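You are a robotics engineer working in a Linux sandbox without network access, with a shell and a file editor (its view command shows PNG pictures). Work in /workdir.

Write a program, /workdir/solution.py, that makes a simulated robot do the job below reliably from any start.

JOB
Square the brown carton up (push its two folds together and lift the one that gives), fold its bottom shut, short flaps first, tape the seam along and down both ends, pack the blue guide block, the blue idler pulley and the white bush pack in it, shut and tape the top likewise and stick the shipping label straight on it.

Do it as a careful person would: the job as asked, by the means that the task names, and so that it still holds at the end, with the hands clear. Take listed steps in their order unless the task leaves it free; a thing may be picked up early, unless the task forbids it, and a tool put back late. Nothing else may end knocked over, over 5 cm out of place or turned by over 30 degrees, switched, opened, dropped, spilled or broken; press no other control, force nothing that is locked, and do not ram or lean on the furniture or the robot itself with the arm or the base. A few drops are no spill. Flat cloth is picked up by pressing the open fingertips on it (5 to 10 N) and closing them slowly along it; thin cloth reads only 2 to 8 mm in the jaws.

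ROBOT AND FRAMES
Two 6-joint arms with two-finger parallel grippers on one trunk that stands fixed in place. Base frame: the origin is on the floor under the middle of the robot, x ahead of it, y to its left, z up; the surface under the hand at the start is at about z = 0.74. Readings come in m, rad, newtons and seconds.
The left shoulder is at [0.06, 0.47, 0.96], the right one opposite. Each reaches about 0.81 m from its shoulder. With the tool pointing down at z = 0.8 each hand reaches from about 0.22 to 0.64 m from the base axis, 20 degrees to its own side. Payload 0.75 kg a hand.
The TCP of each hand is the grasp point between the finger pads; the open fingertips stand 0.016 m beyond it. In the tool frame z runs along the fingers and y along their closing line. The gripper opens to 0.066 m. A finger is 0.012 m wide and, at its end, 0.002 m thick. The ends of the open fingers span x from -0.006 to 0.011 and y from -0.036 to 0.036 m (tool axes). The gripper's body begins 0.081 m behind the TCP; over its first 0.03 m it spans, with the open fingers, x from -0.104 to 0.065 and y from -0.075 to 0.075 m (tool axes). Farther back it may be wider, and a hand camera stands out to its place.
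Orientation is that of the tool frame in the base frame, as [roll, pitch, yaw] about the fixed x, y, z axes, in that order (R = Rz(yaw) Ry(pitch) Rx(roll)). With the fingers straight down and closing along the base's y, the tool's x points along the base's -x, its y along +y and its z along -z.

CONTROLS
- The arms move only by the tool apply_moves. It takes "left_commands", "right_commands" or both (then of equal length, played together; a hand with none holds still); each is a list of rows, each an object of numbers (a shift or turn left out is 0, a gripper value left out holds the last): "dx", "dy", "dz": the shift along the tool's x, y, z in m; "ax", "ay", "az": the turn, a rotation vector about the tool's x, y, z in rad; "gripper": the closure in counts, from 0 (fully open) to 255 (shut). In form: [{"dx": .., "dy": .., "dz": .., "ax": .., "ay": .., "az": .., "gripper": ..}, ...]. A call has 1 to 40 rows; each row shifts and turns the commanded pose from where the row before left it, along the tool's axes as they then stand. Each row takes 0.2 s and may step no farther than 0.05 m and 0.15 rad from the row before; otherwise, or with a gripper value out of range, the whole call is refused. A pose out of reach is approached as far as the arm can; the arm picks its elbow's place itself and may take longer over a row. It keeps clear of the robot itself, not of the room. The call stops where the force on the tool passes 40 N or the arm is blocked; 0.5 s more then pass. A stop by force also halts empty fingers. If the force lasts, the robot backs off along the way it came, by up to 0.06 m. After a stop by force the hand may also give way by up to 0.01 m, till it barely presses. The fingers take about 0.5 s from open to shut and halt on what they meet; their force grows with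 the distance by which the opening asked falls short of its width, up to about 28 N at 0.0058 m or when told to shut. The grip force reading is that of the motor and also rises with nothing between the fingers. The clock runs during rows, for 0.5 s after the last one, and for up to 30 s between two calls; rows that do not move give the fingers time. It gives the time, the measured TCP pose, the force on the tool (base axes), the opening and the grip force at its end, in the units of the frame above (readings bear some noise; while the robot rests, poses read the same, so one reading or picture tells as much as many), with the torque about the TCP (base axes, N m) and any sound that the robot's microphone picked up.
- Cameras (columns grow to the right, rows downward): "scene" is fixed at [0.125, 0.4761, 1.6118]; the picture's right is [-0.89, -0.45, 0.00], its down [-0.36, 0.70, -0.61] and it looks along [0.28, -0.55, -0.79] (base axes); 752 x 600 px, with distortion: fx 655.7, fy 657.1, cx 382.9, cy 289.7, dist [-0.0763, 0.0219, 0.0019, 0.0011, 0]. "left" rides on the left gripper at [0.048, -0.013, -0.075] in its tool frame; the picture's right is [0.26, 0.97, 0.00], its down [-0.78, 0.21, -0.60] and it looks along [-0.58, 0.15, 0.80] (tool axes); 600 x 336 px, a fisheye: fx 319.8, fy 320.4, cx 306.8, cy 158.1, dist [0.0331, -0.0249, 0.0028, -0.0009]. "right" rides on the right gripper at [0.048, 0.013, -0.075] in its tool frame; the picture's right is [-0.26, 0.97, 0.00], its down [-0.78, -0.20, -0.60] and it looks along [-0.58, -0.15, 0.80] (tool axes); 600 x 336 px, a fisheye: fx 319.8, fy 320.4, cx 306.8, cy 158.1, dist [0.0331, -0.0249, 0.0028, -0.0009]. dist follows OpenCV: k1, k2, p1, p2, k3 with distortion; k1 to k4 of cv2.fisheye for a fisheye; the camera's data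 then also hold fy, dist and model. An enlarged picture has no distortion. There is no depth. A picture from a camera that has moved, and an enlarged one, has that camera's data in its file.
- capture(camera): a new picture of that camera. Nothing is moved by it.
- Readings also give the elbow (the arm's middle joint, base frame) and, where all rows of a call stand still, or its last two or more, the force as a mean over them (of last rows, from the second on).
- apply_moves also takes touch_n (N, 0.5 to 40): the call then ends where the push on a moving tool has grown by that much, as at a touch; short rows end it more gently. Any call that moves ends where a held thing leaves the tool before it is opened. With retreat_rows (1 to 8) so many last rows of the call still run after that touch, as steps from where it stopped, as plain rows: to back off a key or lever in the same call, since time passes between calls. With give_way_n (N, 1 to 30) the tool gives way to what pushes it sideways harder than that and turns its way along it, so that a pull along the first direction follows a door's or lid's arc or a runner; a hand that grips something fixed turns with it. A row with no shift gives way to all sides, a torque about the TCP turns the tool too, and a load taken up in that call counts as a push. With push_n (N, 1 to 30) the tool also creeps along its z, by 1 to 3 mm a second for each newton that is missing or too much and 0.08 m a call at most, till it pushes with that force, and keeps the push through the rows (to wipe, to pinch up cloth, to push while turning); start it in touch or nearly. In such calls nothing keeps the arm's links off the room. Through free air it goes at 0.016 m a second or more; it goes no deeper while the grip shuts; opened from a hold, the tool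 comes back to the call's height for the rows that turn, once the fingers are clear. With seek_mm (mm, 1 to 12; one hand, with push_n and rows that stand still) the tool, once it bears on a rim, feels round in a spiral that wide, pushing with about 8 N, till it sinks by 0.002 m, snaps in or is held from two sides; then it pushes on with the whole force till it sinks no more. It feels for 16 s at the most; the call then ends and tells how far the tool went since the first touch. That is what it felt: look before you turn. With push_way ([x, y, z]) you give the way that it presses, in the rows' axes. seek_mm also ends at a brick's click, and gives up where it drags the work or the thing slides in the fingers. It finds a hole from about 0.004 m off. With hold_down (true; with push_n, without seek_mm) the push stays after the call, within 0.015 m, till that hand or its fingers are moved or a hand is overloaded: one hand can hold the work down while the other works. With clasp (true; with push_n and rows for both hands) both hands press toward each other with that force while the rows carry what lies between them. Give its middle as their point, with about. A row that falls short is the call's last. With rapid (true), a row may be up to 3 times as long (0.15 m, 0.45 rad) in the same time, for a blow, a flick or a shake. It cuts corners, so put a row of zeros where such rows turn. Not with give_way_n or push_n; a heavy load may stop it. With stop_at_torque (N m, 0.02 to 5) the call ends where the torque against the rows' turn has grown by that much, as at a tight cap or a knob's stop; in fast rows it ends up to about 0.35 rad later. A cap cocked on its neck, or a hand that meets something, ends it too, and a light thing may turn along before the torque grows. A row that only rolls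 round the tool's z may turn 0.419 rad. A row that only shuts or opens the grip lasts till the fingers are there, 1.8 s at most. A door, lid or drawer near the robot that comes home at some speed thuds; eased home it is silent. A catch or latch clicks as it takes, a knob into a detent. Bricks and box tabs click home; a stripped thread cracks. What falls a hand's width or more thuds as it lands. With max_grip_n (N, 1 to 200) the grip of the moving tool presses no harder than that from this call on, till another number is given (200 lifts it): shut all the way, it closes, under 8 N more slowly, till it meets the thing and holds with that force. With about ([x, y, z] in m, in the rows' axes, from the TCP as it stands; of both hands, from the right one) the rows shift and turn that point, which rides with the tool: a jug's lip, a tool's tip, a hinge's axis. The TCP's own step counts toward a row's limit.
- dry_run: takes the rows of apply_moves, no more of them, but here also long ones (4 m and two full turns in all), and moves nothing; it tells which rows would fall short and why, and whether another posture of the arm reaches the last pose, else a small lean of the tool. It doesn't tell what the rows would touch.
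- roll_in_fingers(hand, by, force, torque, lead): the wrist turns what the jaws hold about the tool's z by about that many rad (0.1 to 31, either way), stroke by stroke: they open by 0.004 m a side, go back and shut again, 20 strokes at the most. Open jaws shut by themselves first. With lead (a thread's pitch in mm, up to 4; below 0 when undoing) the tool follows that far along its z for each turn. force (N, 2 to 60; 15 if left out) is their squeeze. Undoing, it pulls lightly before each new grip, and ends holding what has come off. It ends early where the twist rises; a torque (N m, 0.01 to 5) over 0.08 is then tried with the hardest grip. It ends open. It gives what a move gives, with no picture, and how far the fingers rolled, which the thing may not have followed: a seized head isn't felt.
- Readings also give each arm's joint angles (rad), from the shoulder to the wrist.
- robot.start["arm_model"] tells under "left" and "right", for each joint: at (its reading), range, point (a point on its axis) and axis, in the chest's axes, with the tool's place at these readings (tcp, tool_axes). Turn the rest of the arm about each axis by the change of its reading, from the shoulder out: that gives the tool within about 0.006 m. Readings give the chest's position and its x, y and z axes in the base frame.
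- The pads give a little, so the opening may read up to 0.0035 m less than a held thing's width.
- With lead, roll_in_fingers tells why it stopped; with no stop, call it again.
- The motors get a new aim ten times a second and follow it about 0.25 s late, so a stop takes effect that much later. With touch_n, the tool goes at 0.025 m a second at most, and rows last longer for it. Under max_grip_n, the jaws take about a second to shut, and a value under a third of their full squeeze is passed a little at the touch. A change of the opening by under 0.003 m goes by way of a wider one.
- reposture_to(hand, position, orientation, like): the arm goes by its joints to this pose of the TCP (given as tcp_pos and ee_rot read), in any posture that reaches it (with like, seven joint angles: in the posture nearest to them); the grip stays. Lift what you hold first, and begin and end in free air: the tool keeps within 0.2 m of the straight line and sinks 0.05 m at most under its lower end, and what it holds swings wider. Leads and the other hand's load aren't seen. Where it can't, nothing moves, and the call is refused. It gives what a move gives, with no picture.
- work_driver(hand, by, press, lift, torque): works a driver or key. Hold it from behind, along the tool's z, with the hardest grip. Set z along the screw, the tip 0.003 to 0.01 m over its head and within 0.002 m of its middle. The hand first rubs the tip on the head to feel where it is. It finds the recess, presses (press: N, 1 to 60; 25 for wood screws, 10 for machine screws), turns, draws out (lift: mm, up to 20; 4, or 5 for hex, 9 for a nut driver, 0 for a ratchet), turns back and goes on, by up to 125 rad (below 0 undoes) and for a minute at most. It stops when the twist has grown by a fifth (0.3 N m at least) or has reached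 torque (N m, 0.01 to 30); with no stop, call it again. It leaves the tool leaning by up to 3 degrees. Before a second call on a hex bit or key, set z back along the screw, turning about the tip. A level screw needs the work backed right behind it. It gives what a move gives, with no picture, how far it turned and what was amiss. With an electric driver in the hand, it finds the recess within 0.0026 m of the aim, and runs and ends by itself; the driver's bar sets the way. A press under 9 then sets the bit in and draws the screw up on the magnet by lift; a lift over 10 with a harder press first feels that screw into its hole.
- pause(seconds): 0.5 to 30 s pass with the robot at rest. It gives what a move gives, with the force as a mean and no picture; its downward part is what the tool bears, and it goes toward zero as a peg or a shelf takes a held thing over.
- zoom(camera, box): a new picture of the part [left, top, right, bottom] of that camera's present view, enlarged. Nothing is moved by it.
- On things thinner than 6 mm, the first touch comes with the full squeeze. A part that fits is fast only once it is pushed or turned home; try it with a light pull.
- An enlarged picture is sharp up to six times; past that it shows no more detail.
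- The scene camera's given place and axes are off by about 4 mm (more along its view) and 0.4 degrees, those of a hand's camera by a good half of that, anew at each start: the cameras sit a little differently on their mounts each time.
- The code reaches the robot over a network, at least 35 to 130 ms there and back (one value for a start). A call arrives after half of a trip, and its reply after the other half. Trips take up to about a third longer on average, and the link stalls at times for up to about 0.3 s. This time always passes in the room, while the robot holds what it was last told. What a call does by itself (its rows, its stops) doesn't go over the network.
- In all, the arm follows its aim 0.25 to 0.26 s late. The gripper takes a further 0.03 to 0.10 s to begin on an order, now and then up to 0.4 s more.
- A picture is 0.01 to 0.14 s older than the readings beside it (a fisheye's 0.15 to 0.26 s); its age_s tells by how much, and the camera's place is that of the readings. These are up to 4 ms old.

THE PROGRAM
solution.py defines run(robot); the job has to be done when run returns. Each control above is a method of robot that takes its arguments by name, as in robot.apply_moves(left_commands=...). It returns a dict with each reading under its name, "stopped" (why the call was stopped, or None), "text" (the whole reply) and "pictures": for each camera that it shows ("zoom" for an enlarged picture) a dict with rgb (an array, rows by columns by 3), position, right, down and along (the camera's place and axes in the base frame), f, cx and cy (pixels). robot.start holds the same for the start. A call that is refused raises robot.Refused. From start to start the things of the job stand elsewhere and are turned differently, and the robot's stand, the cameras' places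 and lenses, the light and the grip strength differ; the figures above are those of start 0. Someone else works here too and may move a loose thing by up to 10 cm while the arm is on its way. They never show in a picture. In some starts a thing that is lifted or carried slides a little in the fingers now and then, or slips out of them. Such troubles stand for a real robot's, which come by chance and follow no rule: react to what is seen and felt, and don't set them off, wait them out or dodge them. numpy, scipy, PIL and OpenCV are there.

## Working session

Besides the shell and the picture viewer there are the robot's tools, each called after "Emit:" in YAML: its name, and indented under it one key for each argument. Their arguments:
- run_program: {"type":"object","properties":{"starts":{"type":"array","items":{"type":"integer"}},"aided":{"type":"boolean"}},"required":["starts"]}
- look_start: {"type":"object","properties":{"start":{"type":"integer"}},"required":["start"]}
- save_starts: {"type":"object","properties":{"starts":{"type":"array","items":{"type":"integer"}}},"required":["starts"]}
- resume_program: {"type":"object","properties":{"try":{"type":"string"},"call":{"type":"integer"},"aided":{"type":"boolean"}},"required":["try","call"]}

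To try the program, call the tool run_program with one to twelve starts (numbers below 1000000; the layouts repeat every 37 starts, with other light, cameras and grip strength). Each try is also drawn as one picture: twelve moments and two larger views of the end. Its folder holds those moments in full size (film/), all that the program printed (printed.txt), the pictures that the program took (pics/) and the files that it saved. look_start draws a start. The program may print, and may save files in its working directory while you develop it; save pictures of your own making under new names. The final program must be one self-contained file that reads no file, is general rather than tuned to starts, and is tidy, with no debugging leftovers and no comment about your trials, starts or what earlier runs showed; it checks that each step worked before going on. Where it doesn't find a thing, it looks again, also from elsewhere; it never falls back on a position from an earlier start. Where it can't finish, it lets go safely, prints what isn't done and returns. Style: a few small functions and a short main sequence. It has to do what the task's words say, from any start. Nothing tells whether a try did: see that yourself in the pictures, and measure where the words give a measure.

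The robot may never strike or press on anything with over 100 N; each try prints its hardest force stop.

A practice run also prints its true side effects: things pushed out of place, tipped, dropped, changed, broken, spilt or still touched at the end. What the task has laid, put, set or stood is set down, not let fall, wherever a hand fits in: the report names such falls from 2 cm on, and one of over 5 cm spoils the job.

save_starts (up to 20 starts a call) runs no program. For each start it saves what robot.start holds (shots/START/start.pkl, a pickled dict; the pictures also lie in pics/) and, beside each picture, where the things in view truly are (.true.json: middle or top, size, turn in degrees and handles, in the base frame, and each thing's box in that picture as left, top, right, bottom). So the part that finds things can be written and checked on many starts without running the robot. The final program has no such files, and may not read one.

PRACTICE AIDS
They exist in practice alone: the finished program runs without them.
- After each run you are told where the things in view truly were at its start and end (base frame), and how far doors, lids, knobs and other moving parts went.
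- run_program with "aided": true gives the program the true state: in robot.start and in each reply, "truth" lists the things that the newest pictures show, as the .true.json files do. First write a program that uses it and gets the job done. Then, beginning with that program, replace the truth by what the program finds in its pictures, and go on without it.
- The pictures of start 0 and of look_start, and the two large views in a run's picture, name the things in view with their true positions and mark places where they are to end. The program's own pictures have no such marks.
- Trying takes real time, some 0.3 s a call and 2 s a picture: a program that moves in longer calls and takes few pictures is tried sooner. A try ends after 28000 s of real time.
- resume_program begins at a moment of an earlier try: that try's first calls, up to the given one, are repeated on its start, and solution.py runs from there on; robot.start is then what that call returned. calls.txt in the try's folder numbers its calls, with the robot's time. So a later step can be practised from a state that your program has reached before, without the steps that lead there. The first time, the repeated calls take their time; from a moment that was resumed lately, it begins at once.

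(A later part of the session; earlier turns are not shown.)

```bash
cd /workdir && cat src/b_vision.py src/c_bench.py
```

```text
# ------------------------------------------------------------------ the things

HALF_LENGTH, HALF_WIDTH, WALL, FLAP, CARD = 0.12, 0.085, 0.101, 0.085, 0.0035
FOLD, FLAT_SIDE, SLOT = HALF_LENGTH + HALF_WIDTH, WALL / 2 + FLAP, HALF_LENGTH - HALF_WIDTH
LABEL_HEIGHT = 0.075
ROLLER = vec(0.11, -0.061, 0.029)


class Thing(NamedTuple):
    """Something to look for: its colour, its convex parts in its own frame, and the merit that proves it."""
    name: str
    colour: str
    solids: list
    proof: float = 0.55

    @property
    def corners(self):
        return np.vstack(self.solids)


BLOCK = Thing("guide block", "blue", [cuboid((-0.052, 0.052), (-0.026, 0.026), (0, 0.028))])
PULLEY = Thing("idler pulley", "blue", [cylinder(0, 0, 0.027, (0, 0.026))])
PACK = Thing("bush pack", "pale", [cuboid((-0.035, 0.035), (-0.0225, 0.0225), (0, 0.03))])
GOODS = BLOCK, PULLEY, PACK
LABEL = Thing("label", "white", [cuboid((-0.057, 0.057), (-0.038, 0.038), [LABEL_HEIGHT])])
FLAT = Thing("carton", "card", [cuboid((-FLAT_SIDE, FLAT_SIDE), (-0.203, 0.203), (0.002, 0.011))], 0.4)
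GUN = Thing("tape gun", "gun", [cylinder(0, 0, 0.054, (0.005, 0.053)),
                                cuboid((-0.188, -0.06), (-0.038, -0.016), (0.014, 0.044))], 0.45)


def lying_tube(angle):
    """The carton opened by an angle, in the frame in which it lay flat."""
    lower = cuboid((-FLAT_SIDE, FLAT_SIDE), (-SLOT, FOLD), [0.002])
    return Thing("carton", "card", [np.vstack([lower, lower + 2 * HALF_WIDTH * vec(0, -cos(angle), sin(angle))])], 0.4)


def standing_box(height, ridge=0):
    body = cuboid((-HALF_WIDTH, HALF_WIDTH), (-HALF_LENGTH, HALF_LENGTH), (0, height))
    return Thing("carton", "card", [np.vstack([body, cuboid((-0.02, 0.02), (-HALF_LENGTH, HALF_LENGTH), [height + ridge])])], 0.4)


# ------------------------------------------------------------------ vision

def tones(picture):
    """Brightness, warmth and yellowness; shade changes only the first."""
    red, green, blue = np.log(cv2.GaussianBlur(picture["rgb"].astype(np.float32), (0, 0), 1) + 4).transpose(2, 0, 1)
    return green, red - blue, 2 * green - red - blue


def table_tint(picture):
    """Warmth and yellowness of the table top as this camera renders them."""
    light, warm, yellow = tones(picture)
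    plain = (np.abs(yellow - np.median(yellow)) < 0.15) & (light > 3.3)
    brown = plain & (warm > np.percentile(warm[plain], 93) - 0.2)
    return np.median(warm[brown]), np.percentile(yellow[brown], 33)


def colour_maps(picture, tint):
    """For each colour 1 where it shows, -1 where it does not and 0 where the grey robot may hide it."""
    light, warm, yellow = tones(picture)
    warm, yellow = warm - tint[0], yellow - tint[1]
    brown = np.abs(warm) < 0.22
    light = light - np.median(light[brown & (np.abs(yellow) < 0.04)])
    grey = (np.abs(warm + 0.62) < 0.36) & (np.abs(yellow) < 0.25)
    hidden = cv2.morphologyEx(grey.astype(np.uint8), cv2.MORPH_OPEN, np.ones((7, 7))) > 0
    green = (yellow > 0.35) & (np.abs(warm + 0.8) < 0.4)
    tape, red = (yellow > 0.2) & (warm > 0.25), (yellow < -0.4) & (warm > 0.1)
    white = cv2.morphologyEx((grey & (light > 0.6)).astype(np.uint8), cv2.MORPH_CLOSE, np.ones((5, 5))) > 0
    elsewhere = np.where(hidden, 0.0, -1.0)
    return {"light": light,
            "shown": 1.0 - hidden,
            "table": 1.0 * (brown & (np.abs(yellow) < 0.06) & (light < 0.35)),
            "card": np.where(warm > -0.22, np.clip(yellow / 0.045 - 1, -1, 1), elsewhere),
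            "blue": np.where(warm < -1.2, 1, elsewhere),
            "pale": np.where(green, 3, np.where(grey & (light > -0.3), 1, elsewhere)),
            "white": np.where(white, 1.0, -1.0),
            "tape": 1.0 * tape,
            "gun": np.where(red, 2, np.where(tape, 1, elsewhere))}


class View:
    """A picture, and where its camera truly was."""

    def __init__(self, picture, tint, arm=None):
        self.picture, self.arm, self.maps = picture, arm, colour_maps(picture, tint)
        self.mount = np.array(picture["position"]), np.column_stack([picture[k] for k in ("right", "down", "along")])
        if arm:
            self.read_joints = arm.read_joints
            self.mount = (arm.read_axes.T @ (self.mount[0] - arm.read_tcp) - TIP_BEYOND_TCP * Z,
                          arm.read_axes.T @ self.mount[1])

    def correct(self, scene_error):
        position, axes = self.mount
        if self.arm:
            tool = self.arm.forward(self.read_joints + self.arm.joint_error)
            self.position, self.axes = tool.tip + tool.axes @ (position + self.arm.camera_error), tool.axes @ axes
        else:
            self.position, self.axes = position + axes @ scene_error[:3], axes @ rotation(scene_error[3:])
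        return self

    def project(self, points):
        lens, k = self.picture, self.picture["dist"]
        x, y, z = np.moveaxis((points - self.position) @ self.axes, -1, 0)
        if lens.get("model") == "fisheye":
            off = np.hypot(x, y) + 1e-9
            angle = np.arctan2(off, z)
            gain = angle * np.polyval([*k[::-1], 1], np.minimum(angle, 1.4) ** 2) / off
            u, v = x * gain, y * gain
        else:
            x, y = x / z, y / z
            square = x * x + y * y
            gain = 1 + k[0] * square + k[1] * square ** 2 + 2 * (k[2] * y + k[3] * x)
            u, v = x * gain + k[3] * square, y * gain + k[2] * square
        return np.array([v * lens["fy"] + lens["cy"], u * lens["f"] + lens["cx"]])

    def sample(self, colour, points):
        return map_coordinates(self.maps[colour], self.project(points), order=1, output=np.float32)

    def along_rays(self, points, height):
        """Where the lines of sight through the points are at this height."""
        rays = points - self.position
        return self.position + rays * ((height - self.position[2]) / rays[..., 2])[..., None]


def level_grid(centre, half, cell):
    steps = np.arange(-half, half + 1) * cell
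    return centre + np.stack([*np.meshgrid(steps, steps), np.zeros((steps.size, steps.size))], axis=-1)


def silhouette(view, thing, place, centre, half, cell):
    """The cells of a level grid that the thing covers in the view, and a rim around them."""
    inside = np.zeros((2 * half + 1, 2 * half + 1), np.float32)
    for solid in thing.solids:
        cells = (view.along_rays(place.to_world(solid), centre[2]) - centre)[:, :2] / cell + half
        cv2.fillConvexPoly(inside, cv2.convexHull(np.round(cells * 16).astype(np.int32)), 1, shift=4)
    width = half // 10 * 2 + 1
    return inside, cv2.dilate(inside, cv2.getStructuringElement(cv2.MORPH_ELLIPSE, (width, width))) - inside


def match(view, thing, place, reach, yaws, half):
    """Slide and turn the thing's silhouette over the view; give the best place, its merit and the cell size."""
    centre = place.at(z=thing.corners[:, 2].mean())
    turned = np.vstack([place._replace(yaw=yaw).to_world(thing.corners) for yaw in yaws])
    cell = 1.15 * np.abs(view.along_rays(turned, centre[2]) - centre).max() / half
    slack = int(reach / cell) + 1
    patch = view.sample(thing.colour, level_grid(centre, half + slack, cell))
    results, rim_weight = [], 3 if reach > 0.1 else 1
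    for yaw in yaws:
        inside, rim = silhouette(view, thing, place._replace(yaw=yaw), centre, half, cell)
        _, score, _, (column, row) = cv2.minMaxLoc(cv2.matchTemplate(patch, inside - rim_weight * rim, cv2.TM_CCORR))
        window = np.minimum(patch[row:row + len(inside), column:column + len(inside)], 1)
        merit = np.average(window, weights=inside) - np.average(window > 0, weights=rim)
        results.append((score, merit, Place(place.x + (column - slack) * cell, place.y + (row - slack) * cell, yaw)))
    _, merit, place = max(results)
    return place, merit, cell


def locate(view, thing, place, reach, swing):
    """Find the thing within a reach and a swing of a place. Merit 1 is a whole, clean outline."""
    for half, step, next_swing in (20, 10, swing), (30, 6, 8), (60, 2, 2.5), (120, 0.5, 0):
        yaws = place.yaw + step * np.arange(-(swing // step), swing // step + 1)
        place, merit, cell = match(view, thing, place, reach, yaws, half)
        reach, swing = 4 * cell, min(swing, next_swing)
    return place._replace(yaw=wrap(place.yaw)), merit
# ------------------------------------------------------------------ the bench

HIGH = 1.0
MIDDLE = Place(0.45, -0.15, 0)
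WHOLE_TABLE = cuboid((0.32, 0.6), (-0.55, -0.3, 0, 0.3), [TABLE])


def sight_clearance(arm, joints, eye, points):
    """How far the arm stays from the lines of sight to the points."""
    bones = arm.skeleton(joints)[0]
    body = np.linspace(bones[:-1], bones[1:], 6).reshape(-1, 1, 3)
    return norm(body - np.linspace(eye, points, 30).reshape(-1, 3)).min()


def eye_pose(arm, eye, target, roll):
    """The pose in which the hand's camera is at the eye and sees the target between the open fingers."""
    sight = unit(target - eye)
    axes = turn(sight, roll) @ frame(sight, target - arm.shoulder + Z) @ frame(vec(-0.72, 0.19 * arm.side, 0.66), -X).T
    return Pose(eye - axes @ (0.048, -0.013 * arm.side, -0.091), axes, OPEN)


class Bench(Rig):
    """The robot with its cameras, and where things were last seen."""

    def __init__(self, robot):
        super().__init__(robot)
        pictures = robot.start["pictures"]
        self.tints = {name: table_tint(picture) for name, picture in pictures.items()}
        self.scene_eye, self.scene_error = np.array(pictures["scene"]["position"]), np.zeros(6)
        self.places = {}

    def look(self, arm=None):
        """A view from the arm's camera, or else from the scene camera."""
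        name = arm.name if arm else "scene"
        self.wait(0.6)
        picture = self.call("capture", camera=name)["pictures"][name]
        return View(picture, self.tints[name], arm).correct(self.scene_error)

    def stand_clear(self, arms, points):
        """Fold the arms up where they hide none of the points from the scene camera."""
        def merit(arm, waist):
            joints = arm.posture_for([folded(arm, waist)])
            room = sight_clearance(arm, joints, self.scene_eye, points)
            return min(room, 0.09) - 0.003 * abs(joints[0] - arm.joints[0])

        def folded(arm, waist):
            return Pose(arm.shoulder + turn(Z, waist) @ (0.27, 0, 0.09), pointing(waist, 90), OPEN)

        waists = {arm: max(arm.side * vec(-105, -20, 10, 40), key=lambda waist: merit(arm, waist)) for arm in arms}
        self.travel({arm: [folded(arm, waist)] for arm, waist in waists.items()}, HIGH + 0.05)

    def look_closely(self, arm, target, height, rolls=(0, 40, -40, 90, -90), aside=0, back=0.05):
        """A view of the target from the arm's camera, or None where the arm cannot bring it there."""
        towards_shoulder = turn(Z, bearing(arm.shoulder - target) + aside) @ X
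        for distance, roll in itertools.product(np.arange(back, 0.5, 0.04), rolls):
            pose = eye_pose(arm, target + distance * towards_shoulder + height * Z, target, roll)
            joints = arm.posture_for([pose])
            if joints is not None and 0.25 < abs(joints[4]) < 1.9 and pose.tip[0] < 0.58 and pose.tip[1] > -0.62:
                self.travel({arm: [pose]}, HIGH)
                return self.look(arm)
        return None

    def views_of(self, points, arm, idle):
        """Ever more thorough views: the scene as it is, with the idle arms out of it, and from an arm's camera."""
        yield self.look()
        if idle:
            self.stand_clear(idle, points)
            yield self.look()
        if arm in idle:
            for shift in ZERO, 0.15 * X, -0.15 * Y, 0.15 * Y:
                yield self.look_closely(arm, points.mean(axis=0) + shift, 0.36)

    def find(self, thing, arm, idle, reach=0.25, swing=180):
        """Where the thing is now, sought around where it was."""
        place = self.places[thing.name]
        for view in filter(None, self.views_of(place.to_world(thing.corners), arm, idle)):
            seen, merit = locate(view, thing, place, reach, swing)
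            if merit > thing.proof:
                self.places[thing.name] = seen
                return seen
        raise Failed(f"the {thing.name} is not to be seen")


# ------------------------------------------------------------------ calibration

def flat_outline():
    """Points on the edges of the flat carton's upper layer, and the outward normals there."""
    short, long, crease = FLAT_SIDE - CARD, FLAT_SIDE, WALL / 2
    end, near, far = FOLD - CARD, SLOT + 0.0045, SLOT - 0.0045
    edges = [((0, FOLD), (crease, FOLD), Y), ((crease, end), (short, end), Y), ((short, end), (short, near), X),
             ((short, near), (crease, near), -Y), ((crease, far), (long, far), Y), ((long, far), (long, -end), X),
             ((long, -end), (crease, -end), -Y), ((crease, -FOLD), (0, -FOLD), -Y)]
    half = np.array([((x, y, np.interp(y, (SLOT, FOLD), (0.013, 0.0075))) + 0.0012 * normal, normal)
                     for a, b, normal in edges for x, y in np.linspace(a, b, int(norm(vec(*a) - b) / 0.008))[1:-1]])
    return np.concatenate([half, half * (-1, 1, 1)]).swapaxes(0, 1)


OUTLINE, OUTWARD = flat_outline()
VIEWPOINTS = [(0.34, -130, 0, 0), (0.29, -75, -40, 0.2), (0.4, -25, 40, 0),
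              (0.29, 25, 0, 0.3), (0.38, 75, 40, 0.2), (0.31, 130, -20, 0)]
ERROR_SPREAD = np.r_[np.tile([0.02, 0.017, 0.016, 0.055, 0.017, 0.03, 0.0025, 0.0025, 0.0025], 2),
                     0.004, 0.004, 0.008, 0.007, 0.007, 0.007, 0.1, 0.1, 20]


def edge_rays(view, place, reach):
    """Which outline points show as edges near where the place puts them, and the camera's rays to them."""
    points, normals = place.to_world(OUTLINE), OUTWARD @ place.axes.T
    probes = points + np.linspace(-reach, reach, 60)[:, None, None] * normals

    def beyond(colour, distance):
        return view.sample(colour, probes + distance * normals)

    if reach > 0.015:
        drop = sum(beyond("card", -distance) - beyond("card", distance) for distance in (0.002, 0.005, 0.008)) - 4
    else:
        drop = np.exp(beyond("light", -0.002)) - np.exp(beyond("light", 0.002)) - 0.15
        drop *= (beyond("card", -0.005) > -0.3) & (np.sum(unit(view.position - points) * normals, axis=1) < 0.35)
    edges = probes[drop.argmax(axis=0), np.arange(len(points))]
    good = (drop.max(axis=0) > 0) & (view.sample("shown", edges + 0.006 * normals) > 0.9)
    return good, (edges[good] - view.position) @ view.axes


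def fit_errors(bench, views, place):
    """Find the joint and camera errors that make all views agree on the flat carton; give the misfit left."""
    def adopt(scaled):
        errors = scaled * ERROR_SPREAD
        for arm, own in zip(bench.arms, errors[:18].reshape(2, 9)):
            arm.joint_error, arm.camera_error = own[:6], own[6:]
        bench.scene_error = errors[18:24]
        for view in views:
            view.correct(bench.scene_error)
        return Place(*(errors[24:] + place))

    def misses(scaled):
        now, lengths = adopt(scaled), []
        for view, (good, rays) in zip(views, sightings):
            hits = now.to_local(view.along_rays(view.position + rays @ view.axes.T, TABLE + OUTLINE[good, 2]))
            lengths.append(np.sum((hits - OUTLINE[good]) * OUTWARD[good], axis=1))
        return np.concatenate(lengths)

    def cost(scaled):
        miss = misses(scaled)
        return np.r_[miss / np.sqrt(1 + np.abs(miss) / (0.2 * reach)) / 0.002, scaled]

    scaled = np.zeros(len(ERROR_SPREAD))
    for reach in 0.07, 0.03, 0.01, 0.005:
        seen = adopt(scaled)
        sightings = [edge_rays(view, seen, reach) for view in views]
        scaled = least_squares(cost, scaled, ftol=1e-4).x
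    bench.places[FLAT.name] = adopt(scaled)
    return np.percentile(np.abs(misses(scaled)), 75)


def find_flat(bench, reach):
    """The flat carton, with its y towards the fold that is nearer to the slots in its upper side."""
    place, view = bench.find(FLAT, bench.right, bench.arms, reach, 90), bench.look()
    slots = vec(*(cuboid((-0.12, -0.1, -0.08, 0.08, 0.1, 0.12), [y], [0.012]) for y in np.arange(0.02, 0.05, 0.001)))
    bench.places[FLAT.name] = min(place, place._replace(yaw=wrap(place.yaw + 180)),
                                  key=lambda turned: view.sample("light", turned.to_world(slots)).mean(axis=1).min())
    return bench.places[FLAT.name]


def calibrate(bench):
    """Learn where the hands and cameras truly are by looking at the flat carton from many sides."""
    bench.places[FLAT.name] = MIDDLE
    bench.stand_clear(bench.arms, WHOLE_TABLE)
    for _ in range(3):
        place, views = find_flat(bench, 0.4), []
        for arm in bench.arms:
            for height, roll, aside, back in VIEWPOINTS:
                views.append(bench.look_closely(arm, place.at(), height, (roll, roll + 20, roll - 20), aside, back))
            bench.stand_clear([arm], WHOLE_TABLE)
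        misfit = fit_errors(bench, [bench.look(), *filter(None, views)], place)
        for arm in bench.arms:
            arm.aim_here()
        if misfit < 0.0016 and norm(find_flat(bench, 0.2).at() - place.at()) < 0.03:
            return
    raise Failed("the cameras do not agree on the flat carton")
```

```bash
cd /workdir && cat src/d_goods.py src/e_gun.py src/f_erect.py
```

```text
# ------------------------------------------------------------------ the goods

FEEDER = cuboid((-0.057, 0.087), (-0.06, 0.06), (0, LABEL_HEIGHT + 0.003))
WORK_ZONE = cuboid((0.1, 0.53), (-0.7, 0.17), (TABLE - 0.1, TABLE + 0.1))
GRIP_HEIGHT = 0.008


def survey(bench):
    """Find the things of the job and the edges of the table."""
    for thing in (LABEL, *GOODS):
        bench.places[thing.name] = Place(0.42, 0.15, 0)
        bench.find(thing, bench.left, [bench.left], 0.4, 90)
    bench.places[GUN.name] = Place(0.45, -0.55, 0)
    bench.gun_home = bench.find(GUN, bench.right, bench.arms, 0.4)
    bench.stand_clear(bench.arms, WHOLE_TABLE)
    grid = level_grid(vec(0.5, 0.2, TABLE), 80, 0.005)
    bare = cv2.medianBlur(bench.look().sample("table", grid), 5) > 0.5
    bench.table_front = grid[0, bare.sum(axis=0) > 20, 0].min()
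    bench.table_left = grid[bare.sum(axis=1) > 20, 0, 1].max()


def hand_points(gap):
    """Points on the outside of the hand, from between its fingertips."""
    fingers = [(x * (0.006 + 0.36 * up), side * (gap / 2 + thickness), -up) for up in np.arange(0, 0.08, 0.007)
               for thickness in (0.1 * up, 0.003 + 0.43 * up) for x in (-1, 0, 1) for side in (-1, 1)]
    return np.vstack([fingers, cuboid((-0.02, 0.02), np.linspace(-0.075, 0.075, 7), [-0.094]),
                      cuboid([0.065], (-0.03, 0.03), [-0.085])])


def obstacles(bench, thing):
    others = [bench.places[other.name].to_world(other.corners) for other in GOODS
              if other.name != thing.name and other.name in bench.places]
    return [bench.places[LABEL.name].to_world(FEEDER), *others]


def grasps(thing, place):
    """Ways to take the thing across its width, each with how far it is from plain and central."""
    length, width, _ = np.ptp(thing.corners, axis=0)
    play = 0.6 * (length - width)
    for yaw, offset, lean in itertools.product(range(0, 360, 180 if play > 0.005 else 20),
                                               {0, play, -play}, (0, 25, -25)):
        pose = Pose(place.at(offset, 0, GRIP_HEIGHT), pointing(place.yaw + yaw, 90 + lean), min(OPEN, width + 0.016))
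        yield pose, abs(offset) / 20 + abs(lean) / 20000


def best_grasp(bench, thing, place):
    """The reachable grasp with most room for the hand, and whether it is a plain one."""
    arm, solids, options = bench.left, obstacles(bench, thing), []
    for pose, oddness in grasps(thing, place):
        joints = arm.posture_for([pose, pose.backed(0.06)])
        if joints is not None:
            room = clearance(pose.to_world(hand_points(pose.gap)), solids)
            options.append((min(room, 0.004) + min(room, 0.02) / 50 - oddness - abs(joints[5]) / 20000, oddness, pose))
    if not options:
        raise Failed(f"the {thing.name} is out of reach")
    _, oddness, pose = max(options, key=lambda option: option[0])
    return pose, oddness == 0


def within_reach(arm, poses, *then):
    """The poses, leant away from the shoulder as far as the arm's reach demands."""
    across = turn(Z, bearing(poses[0].tip - arm.shoulder)) @ Y
    options = ([pose.but(axes=turn(across, -lean) @ pose.axes) for pose in poses] for lean in range(0, 65, 4))
    return next((leant for leant in options if arm.reaches(*leant, *then)), poses)


def overhead(arm, pose, height):
    return within_reach(arm, [pose.slack(height * Z, speed=FAST)], pose)[0]


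def hover_and_look(bench, arm, thing, grasp, swing):
    """Look at the thing once more from above its grasp; give its place, or None if it has gone."""
    bench.travel({arm: [overhead(arm, grasp.but(0.05 * grasp.axes[:, 0], gap=OPEN), 0.13), grasp]}, TABLE + 0.17)
    place, merit = locate(bench.look(arm), thing, bench.places[thing.name], 0.02, swing)
    return place if merit > 0.7 * thing.proof else None


def holds(arm, thing):
    return abs(arm.gap - np.ptp(thing.corners[:, 1]) + 0.002) < 0.007


def pick(bench, thing):
    """Lift the thing with the left hand; give the hand's pose in the thing's frame."""
    arm = bench.left
    for _ in range(5):
        grasp = best_grasp(bench, thing, bench.find(thing, arm, [arm], 0.4, 90))[0]
        place = hover_and_look(bench, arm, thing, grasp, 10)
        if place is None:
            continue
        grasp = best_grasp(bench, thing, place)[0]
        bench.travel({arm: [overhead(arm, grasp.backed(0.05), 0.08), grasp]}, TABLE + 0.13)
        bench.move({arm: [grasp.backed(0.035)]})
        bench.settle(arm)
        out = 0.033 * Z + 0.025 * unit(place.at() - bench.places[LABEL.name].at())
        bench.move({arm: [grasp.but(speed=SLOW)]})
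        if arm.pose.tip[2] < grasp.tip[2] + 0.009:
            bench.move({arm: [grasp.but(gap=SHUT), *[grasp.but(gap=SHUT)] * 3, grasp.but(out * Z, gap=SHUT, speed=SLOW),
                              overhead(arm, grasp.but(out, gap=SHUT), 0), overhead(arm, grasp.but(out, gap=SHUT), 0.09)]})
            if holds(arm, thing):
                return Pose(place.to_local(grasp.tip), place.axes.T @ grasp.axes)
        bench.move({arm: [overhead(arm, grasp, 0.12)]})
    raise Failed(f"the {thing.name} cannot be picked up")


def gripping(place, grip):
    """Where the hand is when the thing that it holds by this grip is at the place."""
    return Pose(place.to_world(grip.tip), place.axes @ grip.axes)


def free_spot(bench, thing, grip):
    """A place beside the work zone with room for the thing and for the hand on it."""
    def merit(place):
        pose, corners = gripping(place, grip), place.to_world(thing.corners)
        margin = min(corners[:, 0].min() - bench.table_front, bench.table_left - corners[:, 1].max(),
                     clearance(corners, [WORK_ZONE]) + 0.01)
        if margin < 0.012 or not bench.left.reaches(pose, pose.but(0.12 * Z)):
            return -1
        room = clearance(np.vstack([corners, pose.to_world(hand_points(OPEN))]), solids)
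        return min(room, 0.03) + min(margin, 0.03) / 3 + place.y / 100

    solids = obstacles(bench, thing)
    return max((Place(*spot) for spot in cuboid(np.arange(0.3, 0.57, 0.02), np.arange(0.2, 0.5, 0.02), (0, 90, 180, 270))),
               key=merit)


def set_aside(bench, thing):
    arm = bench.left
    grip = pick(bench, thing)
    place = free_spot(bench, thing, grip)
    down = gripping(place, grip)
    bench.perform({arm: [down.but(0.12 * Z), down.but(0.04 * Z), down.but(push=-2 * Z, speed=SLOW)]}, TABLE + 0.13)
    bench.move({arm: [down.but(gap=OPEN), down, down.backed(0.04, speed=SLOW), overhead(arm, down.backed(0.04), 0.09)]})
    bench.places[thing.name] = place


def in_the_way(bench, thing):
    return clearance(bench.places[thing.name].to_world(thing.corners), [WORK_ZONE]) < -0.01


def make_room(bench):
    """Move the goods and the tape gun away from where the carton is worked on."""
    for _ in range(8):
        pending = [thing for thing in GOODS if in_the_way(bench, thing)]
        if not pending:
            break
        thing = max(pending, key=lambda thing: bench.places[thing.name].y)
        set_aside(bench, thing)
        bench.find(thing, bench.left, [bench.left], 0.4, 90)
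    else:
        raise Failed("the goods cannot be moved out of the way")
# ------------------------------------------------------------------ the tape gun

GUN_GRIP = Pose(vec(-0.07, -0.027, 0.005), pointing(0, 47, 180))
GUN_HOLD = Pose(vec(-0.063, -0.027, 0.007), pointing(0, 42, 180))
GUN_MASS_CENTRE, GUN_WEIGHT = vec(0.0, -0.015, 0.029), 4.4
GUN_PARK = Place(0.52, -0.61, 0)


def gun_pose(grip, roller, axes, force=ZERO, speed=SLOW):
    """The hand's pose that puts the gun's roller at a point, bears the gun and presses the roller with a force."""
    to_tip, weight = axes @ (grip.tip - ROLLER), GUN_WEIGHT * Z
    twist = np.cross(force, to_tip) + np.cross(axes @ (GUN_MASS_CENTRE - grip.tip), weight)
    return Pose(roller + to_tip, axes @ grip.axes, SHUT, force + weight, twist, speed)


def gun_over(place, grip, height, speed=SLOW):
    return gun_pose(grip, place.to_world(ROLLER) + height * Z, place.axes, speed=speed)


def has_gun(arm):
    return 0.012 < arm.gap < 0.03


def gun_grasp(arm, place):
    """The grasp on the handle, swung a little if the wrist's limits ask for it."""
    grasp = gripping(place, GUN_GRIP).but(gap=0.05)
    swung = [grasp.but(axes=turn(Z, swing) @ grasp.axes) for swing in (0, 3, -3, 6, -6, 9, -9, 12, -12)]
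    return next((pose for pose in swung if arm.reaches(pose, pose.but(0.12 * Z))), grasp)


def take_gun(bench):
    arm = bench.right
    for _ in range(4):
        place = bench.places[GUN.name]
        view = bench.look_closely(arm, place.at(-0.05), 0.3)
        place, merit = locate(view, GUN, place, 0.15, 60) if view else (place, 0)
        if merit < GUN.proof:
            place = bench.find(GUN, arm, [arm], 0.5)
        bench.places[GUN.name], grasp = place, gun_grasp(arm, place)
        bench.perform({arm: [grasp.but(0.12 * Z), grasp.but(0.05 * Z), grasp.but(speed=SLOW)]}, TABLE + 0.2)
        bench.move({arm: [grasp.but(gap=SHUT)] * 4 + [gun_over(place, GUN_GRIP, 0.1)]})
        if has_gun(arm):
            return
        bench.move({arm: [grasp.but(0.12 * Z)]})
    raise Failed("the tape gun cannot be picked up")


def lay_gun(bench, place):
    arm, down = bench.right, gun_grasp(bench.right, place)
    above = gun_over(place, GUN_GRIP, 0.1).but(axes=down.axes)
    bench.perform({arm: [above, above.but(-0.07 * Z), down.but(gap=SHUT, speed=CREEP)]}, arm.aim.tip[2] - 0.03)
    bench.move({arm: [down, down, down.but(0.06 * Z, speed=SLOW), down.but(0.12 * Z)]})
    bench.places[GUN.name] = place


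def park_gun(bench):
    if bench.places[GUN.name].to_world(GUN.corners)[:, 1].max() > GUN_PARK.y + 0.07:
        take_gun(bench)
        lay_gun(bench, GUN_PARK)
# ------------------------------------------------------------------ squaring the carton up

LINED_UP = Place(0.37, -0.225, 0)


def sliding(arm, start, goal, spot):
    """Waypoints that press a fingertip on a spot of the flat carton and take it along to the goal."""
    tips = [start.towards(goal, min(1, 1.6 * share))._replace(yaw=start.towards(goal, share).yaw).at(*spot, 0.008)
            for share in np.linspace(0, 1, 9)]
    way = [Pose(tip, arm.radial(tip, 58 - 12 * arm.side), SHUT, -5 * Z, speed=SLOW) for tip in tips]
    return [overhead(arm, way[0], 0.1), *way, way[-1].slack(0.02 * Z), overhead(arm, way[-1], 0.1)]


def slide_flat(bench, start, goal):
    """Slide the flat carton under both hands, or under the right one alone where the left does not reach."""
    plan = {bench.right: sliding(bench.right, start, goal, (0, 0))}
    for leftwards in vec(55, 75, 95, 115) - start.towards(goal, 0.5).yaw:
        spot = vec(0.11 * cos(leftwards), 0.17 * sin(leftwards))
        if bench.left.reaches(*sliding(bench.left, start, goal, spot)):
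            plan = {arm: sliding(arm, start, goal, share * spot) for arm, share in zip(bench.arms, (1, -0.5))}
    bench.perform(plan, TABLE + 0.15)


def line_up(bench):
    """Bring the flat carton square in front of the robot, with both folds in reach."""
    for _ in range(6):
        bench.stand_clear(bench.arms, LINED_UP.to_world(FLAT.corners))
        place = find_flat(bench, 0.25)
        if norm(place.at() - LINED_UP.at()) < 0.018 and abs(place.yaw) < 6:
            return place
        slide_flat(bench, place, LINED_UP)
    raise Failed("the flat carton cannot be lined up")


def on_fold(place, angle, ahead=0, down=0, speed=SLOW):
    """The right hand with its upper fingertip in the fold, when the carton is opened by this angle."""
    axes = place.axes @ turn(X, np.interp(angle, (60, 135), (40, -5))) @ pointing(0, 90)
    fold = place.at(0, -SLOT - 2 * HALF_WIDTH * cos(angle), CARD + 2 * HALF_WIDTH * sin(angle))
    return Pose(fold - 0.0075 * axes[:, 1], axes, 0.011, place.axes @ (0, ahead, -down), speed=speed)


def at_fold(place, ahead=0, speed=SLOW):
    """The left hand with its fingertips on the table against the left fold."""
    axes = place.axes @ turn(X, -41) @ pointing(180, 90)
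    return Pose(place.at(0, FOLD + 0.002, 0.001), axes, SHUT, place.axes @ (0, -ahead, -2), speed=speed)


def raise_fold(bench, place):
    """Push the folds together and lift the right one till the walls stand; say whether it gave."""
    left, right = bench.arms
    ends = {left: at_fold(place, 15, CREEP), right: on_fold(place, 2, 15, 2, CREEP)}
    ways = {}
    for arm, end in ends.items():
        beside = end.but(place.axes @ (0, 0.02 * arm.side, 0), push=-2 * Z)
        ways[arm] = [overhead(arm, beside, 0.1), beside.slack(0.02 * Z, speed=FAST), beside, end.but(push=-2 * Z), end]
    bench.travel({left: ways[left], right: [*ways[right], on_fold(place, 90), on_fold(place, 136)]}, TABLE + 0.15)
    bench.move(ways)
    for stages in ((14, 13, 1), (25, 8, 2), (37, 6, 2), (50, 5, 2)), ((63, 5, 3), (76, 4, 5), (90, 3, 8)):
        bench.move({left: [at_fold(place, ahead) for _, ahead, _ in stages],
                    right: [on_fold(place, *stage) for stage in stages]})
        if norm(left.pose.tip - right.pose.tip) > 2 * FOLD - 0.01:
            bench.move({arm: way[::-1] for arm, way in ways.items()})
            return False
    return True


def bend_beyond_square(bench, place):
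    """Slide the carton clear of the label and fold it over so far that it springs back square."""
    left, right, place = *bench.arms, Place(*place.at(0, -0.05)[:2], place.yaw)
    bench.move({left: [at_fold(place, 4)], right: [on_fold(place, 90, 2, 5)]})
    bench.move({left: [left.aim.slack(place.axes @ away, speed=FAST) for away in ((0, 0.05, 0.03), (0, 0.2, 0.15))]})
    bench.move({right: [on_fold(place, *stage) for stage in ((102, 1, 8), (114, 0, 7), (126, 0, 6), (134, 0, 5))]})
    bench.wait(5)
    bench.move({right: [*(on_fold(place, angle) for angle in (124, 112, 100)), on_fold(place, 90).but(0.06 * Z)]})


def find_tube(bench):
    """Where the lying carton is, and by what angle it is open."""
    place = bench.places[FLAT.name]
    bench.stand_clear(bench.arms, place.to_world(lying_tube(90).corners))
    view = bench.look()
    sightings = [(*locate(view, lying_tube(angle), place, 0.15, 20), angle) for angle in (2, 20, 40, 60, 75, 83, 90, 97, 105)]
    bench.places[FLAT.name], _, angle = max(sightings, key=lambda sighting: sighting[1])
    return bench.places[FLAT.name], angle


def square_up(bench):
    for _ in range(4):
        place = line_up(bench)
        if raise_fold(bench, place):
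            bend_beyond_square(bench, place)
        if find_tube(bench)[1] > 70:
            return
    raise Failed("the carton does not open")


# ------------------------------------------------------------------ carrying the carton

STATION = Place(0.40, -0.15, 43)


def clasp(place, height, roll, squeeze=0, apart=0.0, speed=SLOW):
    """Both hands on the end walls: the open left one rolls the carton, the shut right one is its pivot."""
    along, lean = place.axes @ Y, np.interp(roll, (-180, -90, 0), (-45, 2 - min(place.yaw, 15), 45))
    middle, half = place.at(z=height), (HALF_LENGTH + 0.004 + apart) * along
    return (Pose(middle + half, place.axes @ turn(Y, roll) @ pointing(-90, lean), 0.06, -squeeze * along, speed=speed),
            Pose(middle - half, pointing(75 + place.yaw / 2, 30), SHUT, squeeze * along, speed=speed))


def roll_over(bench, start, low, roll, goal, rest):
    """Clasp the carton at a height, roll it by an angle in the air and set it down with the hands at another."""
    stages = [(start, low + 0.13, -roll, 0, 0.05), (start, low, -roll, 0, 0.03, FAST), (start, low, -roll),
              (start, low, -roll, 8), (start, 0.19, -roll, 8),
              *((start.towards(goal, share), 0.19, roll * (share - 1), 8, 0, 0.12) for share in np.linspace(0.125, 1, 8)),
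              (goal, rest - 0.003, 0, 8), (goal, rest, 0), (goal, rest, 0, 0, 0.03), (goal, rest + 0.15, 0, 0, 0.05, FAST)]
    bench.perform(dict(zip(bench.arms, zip(*(clasp(*stage) for stage in stages)))), HIGH)
    bench.places[FLAT.name] = goal


def stand_on_end(bench):
    tube = bench.places[FLAT.name]
    roll_over(bench, Place(*tube.at(0, HALF_WIDTH)[:2], tube.yaw), HALF_WIDTH, 90, STATION, FLAT_SIDE)
```

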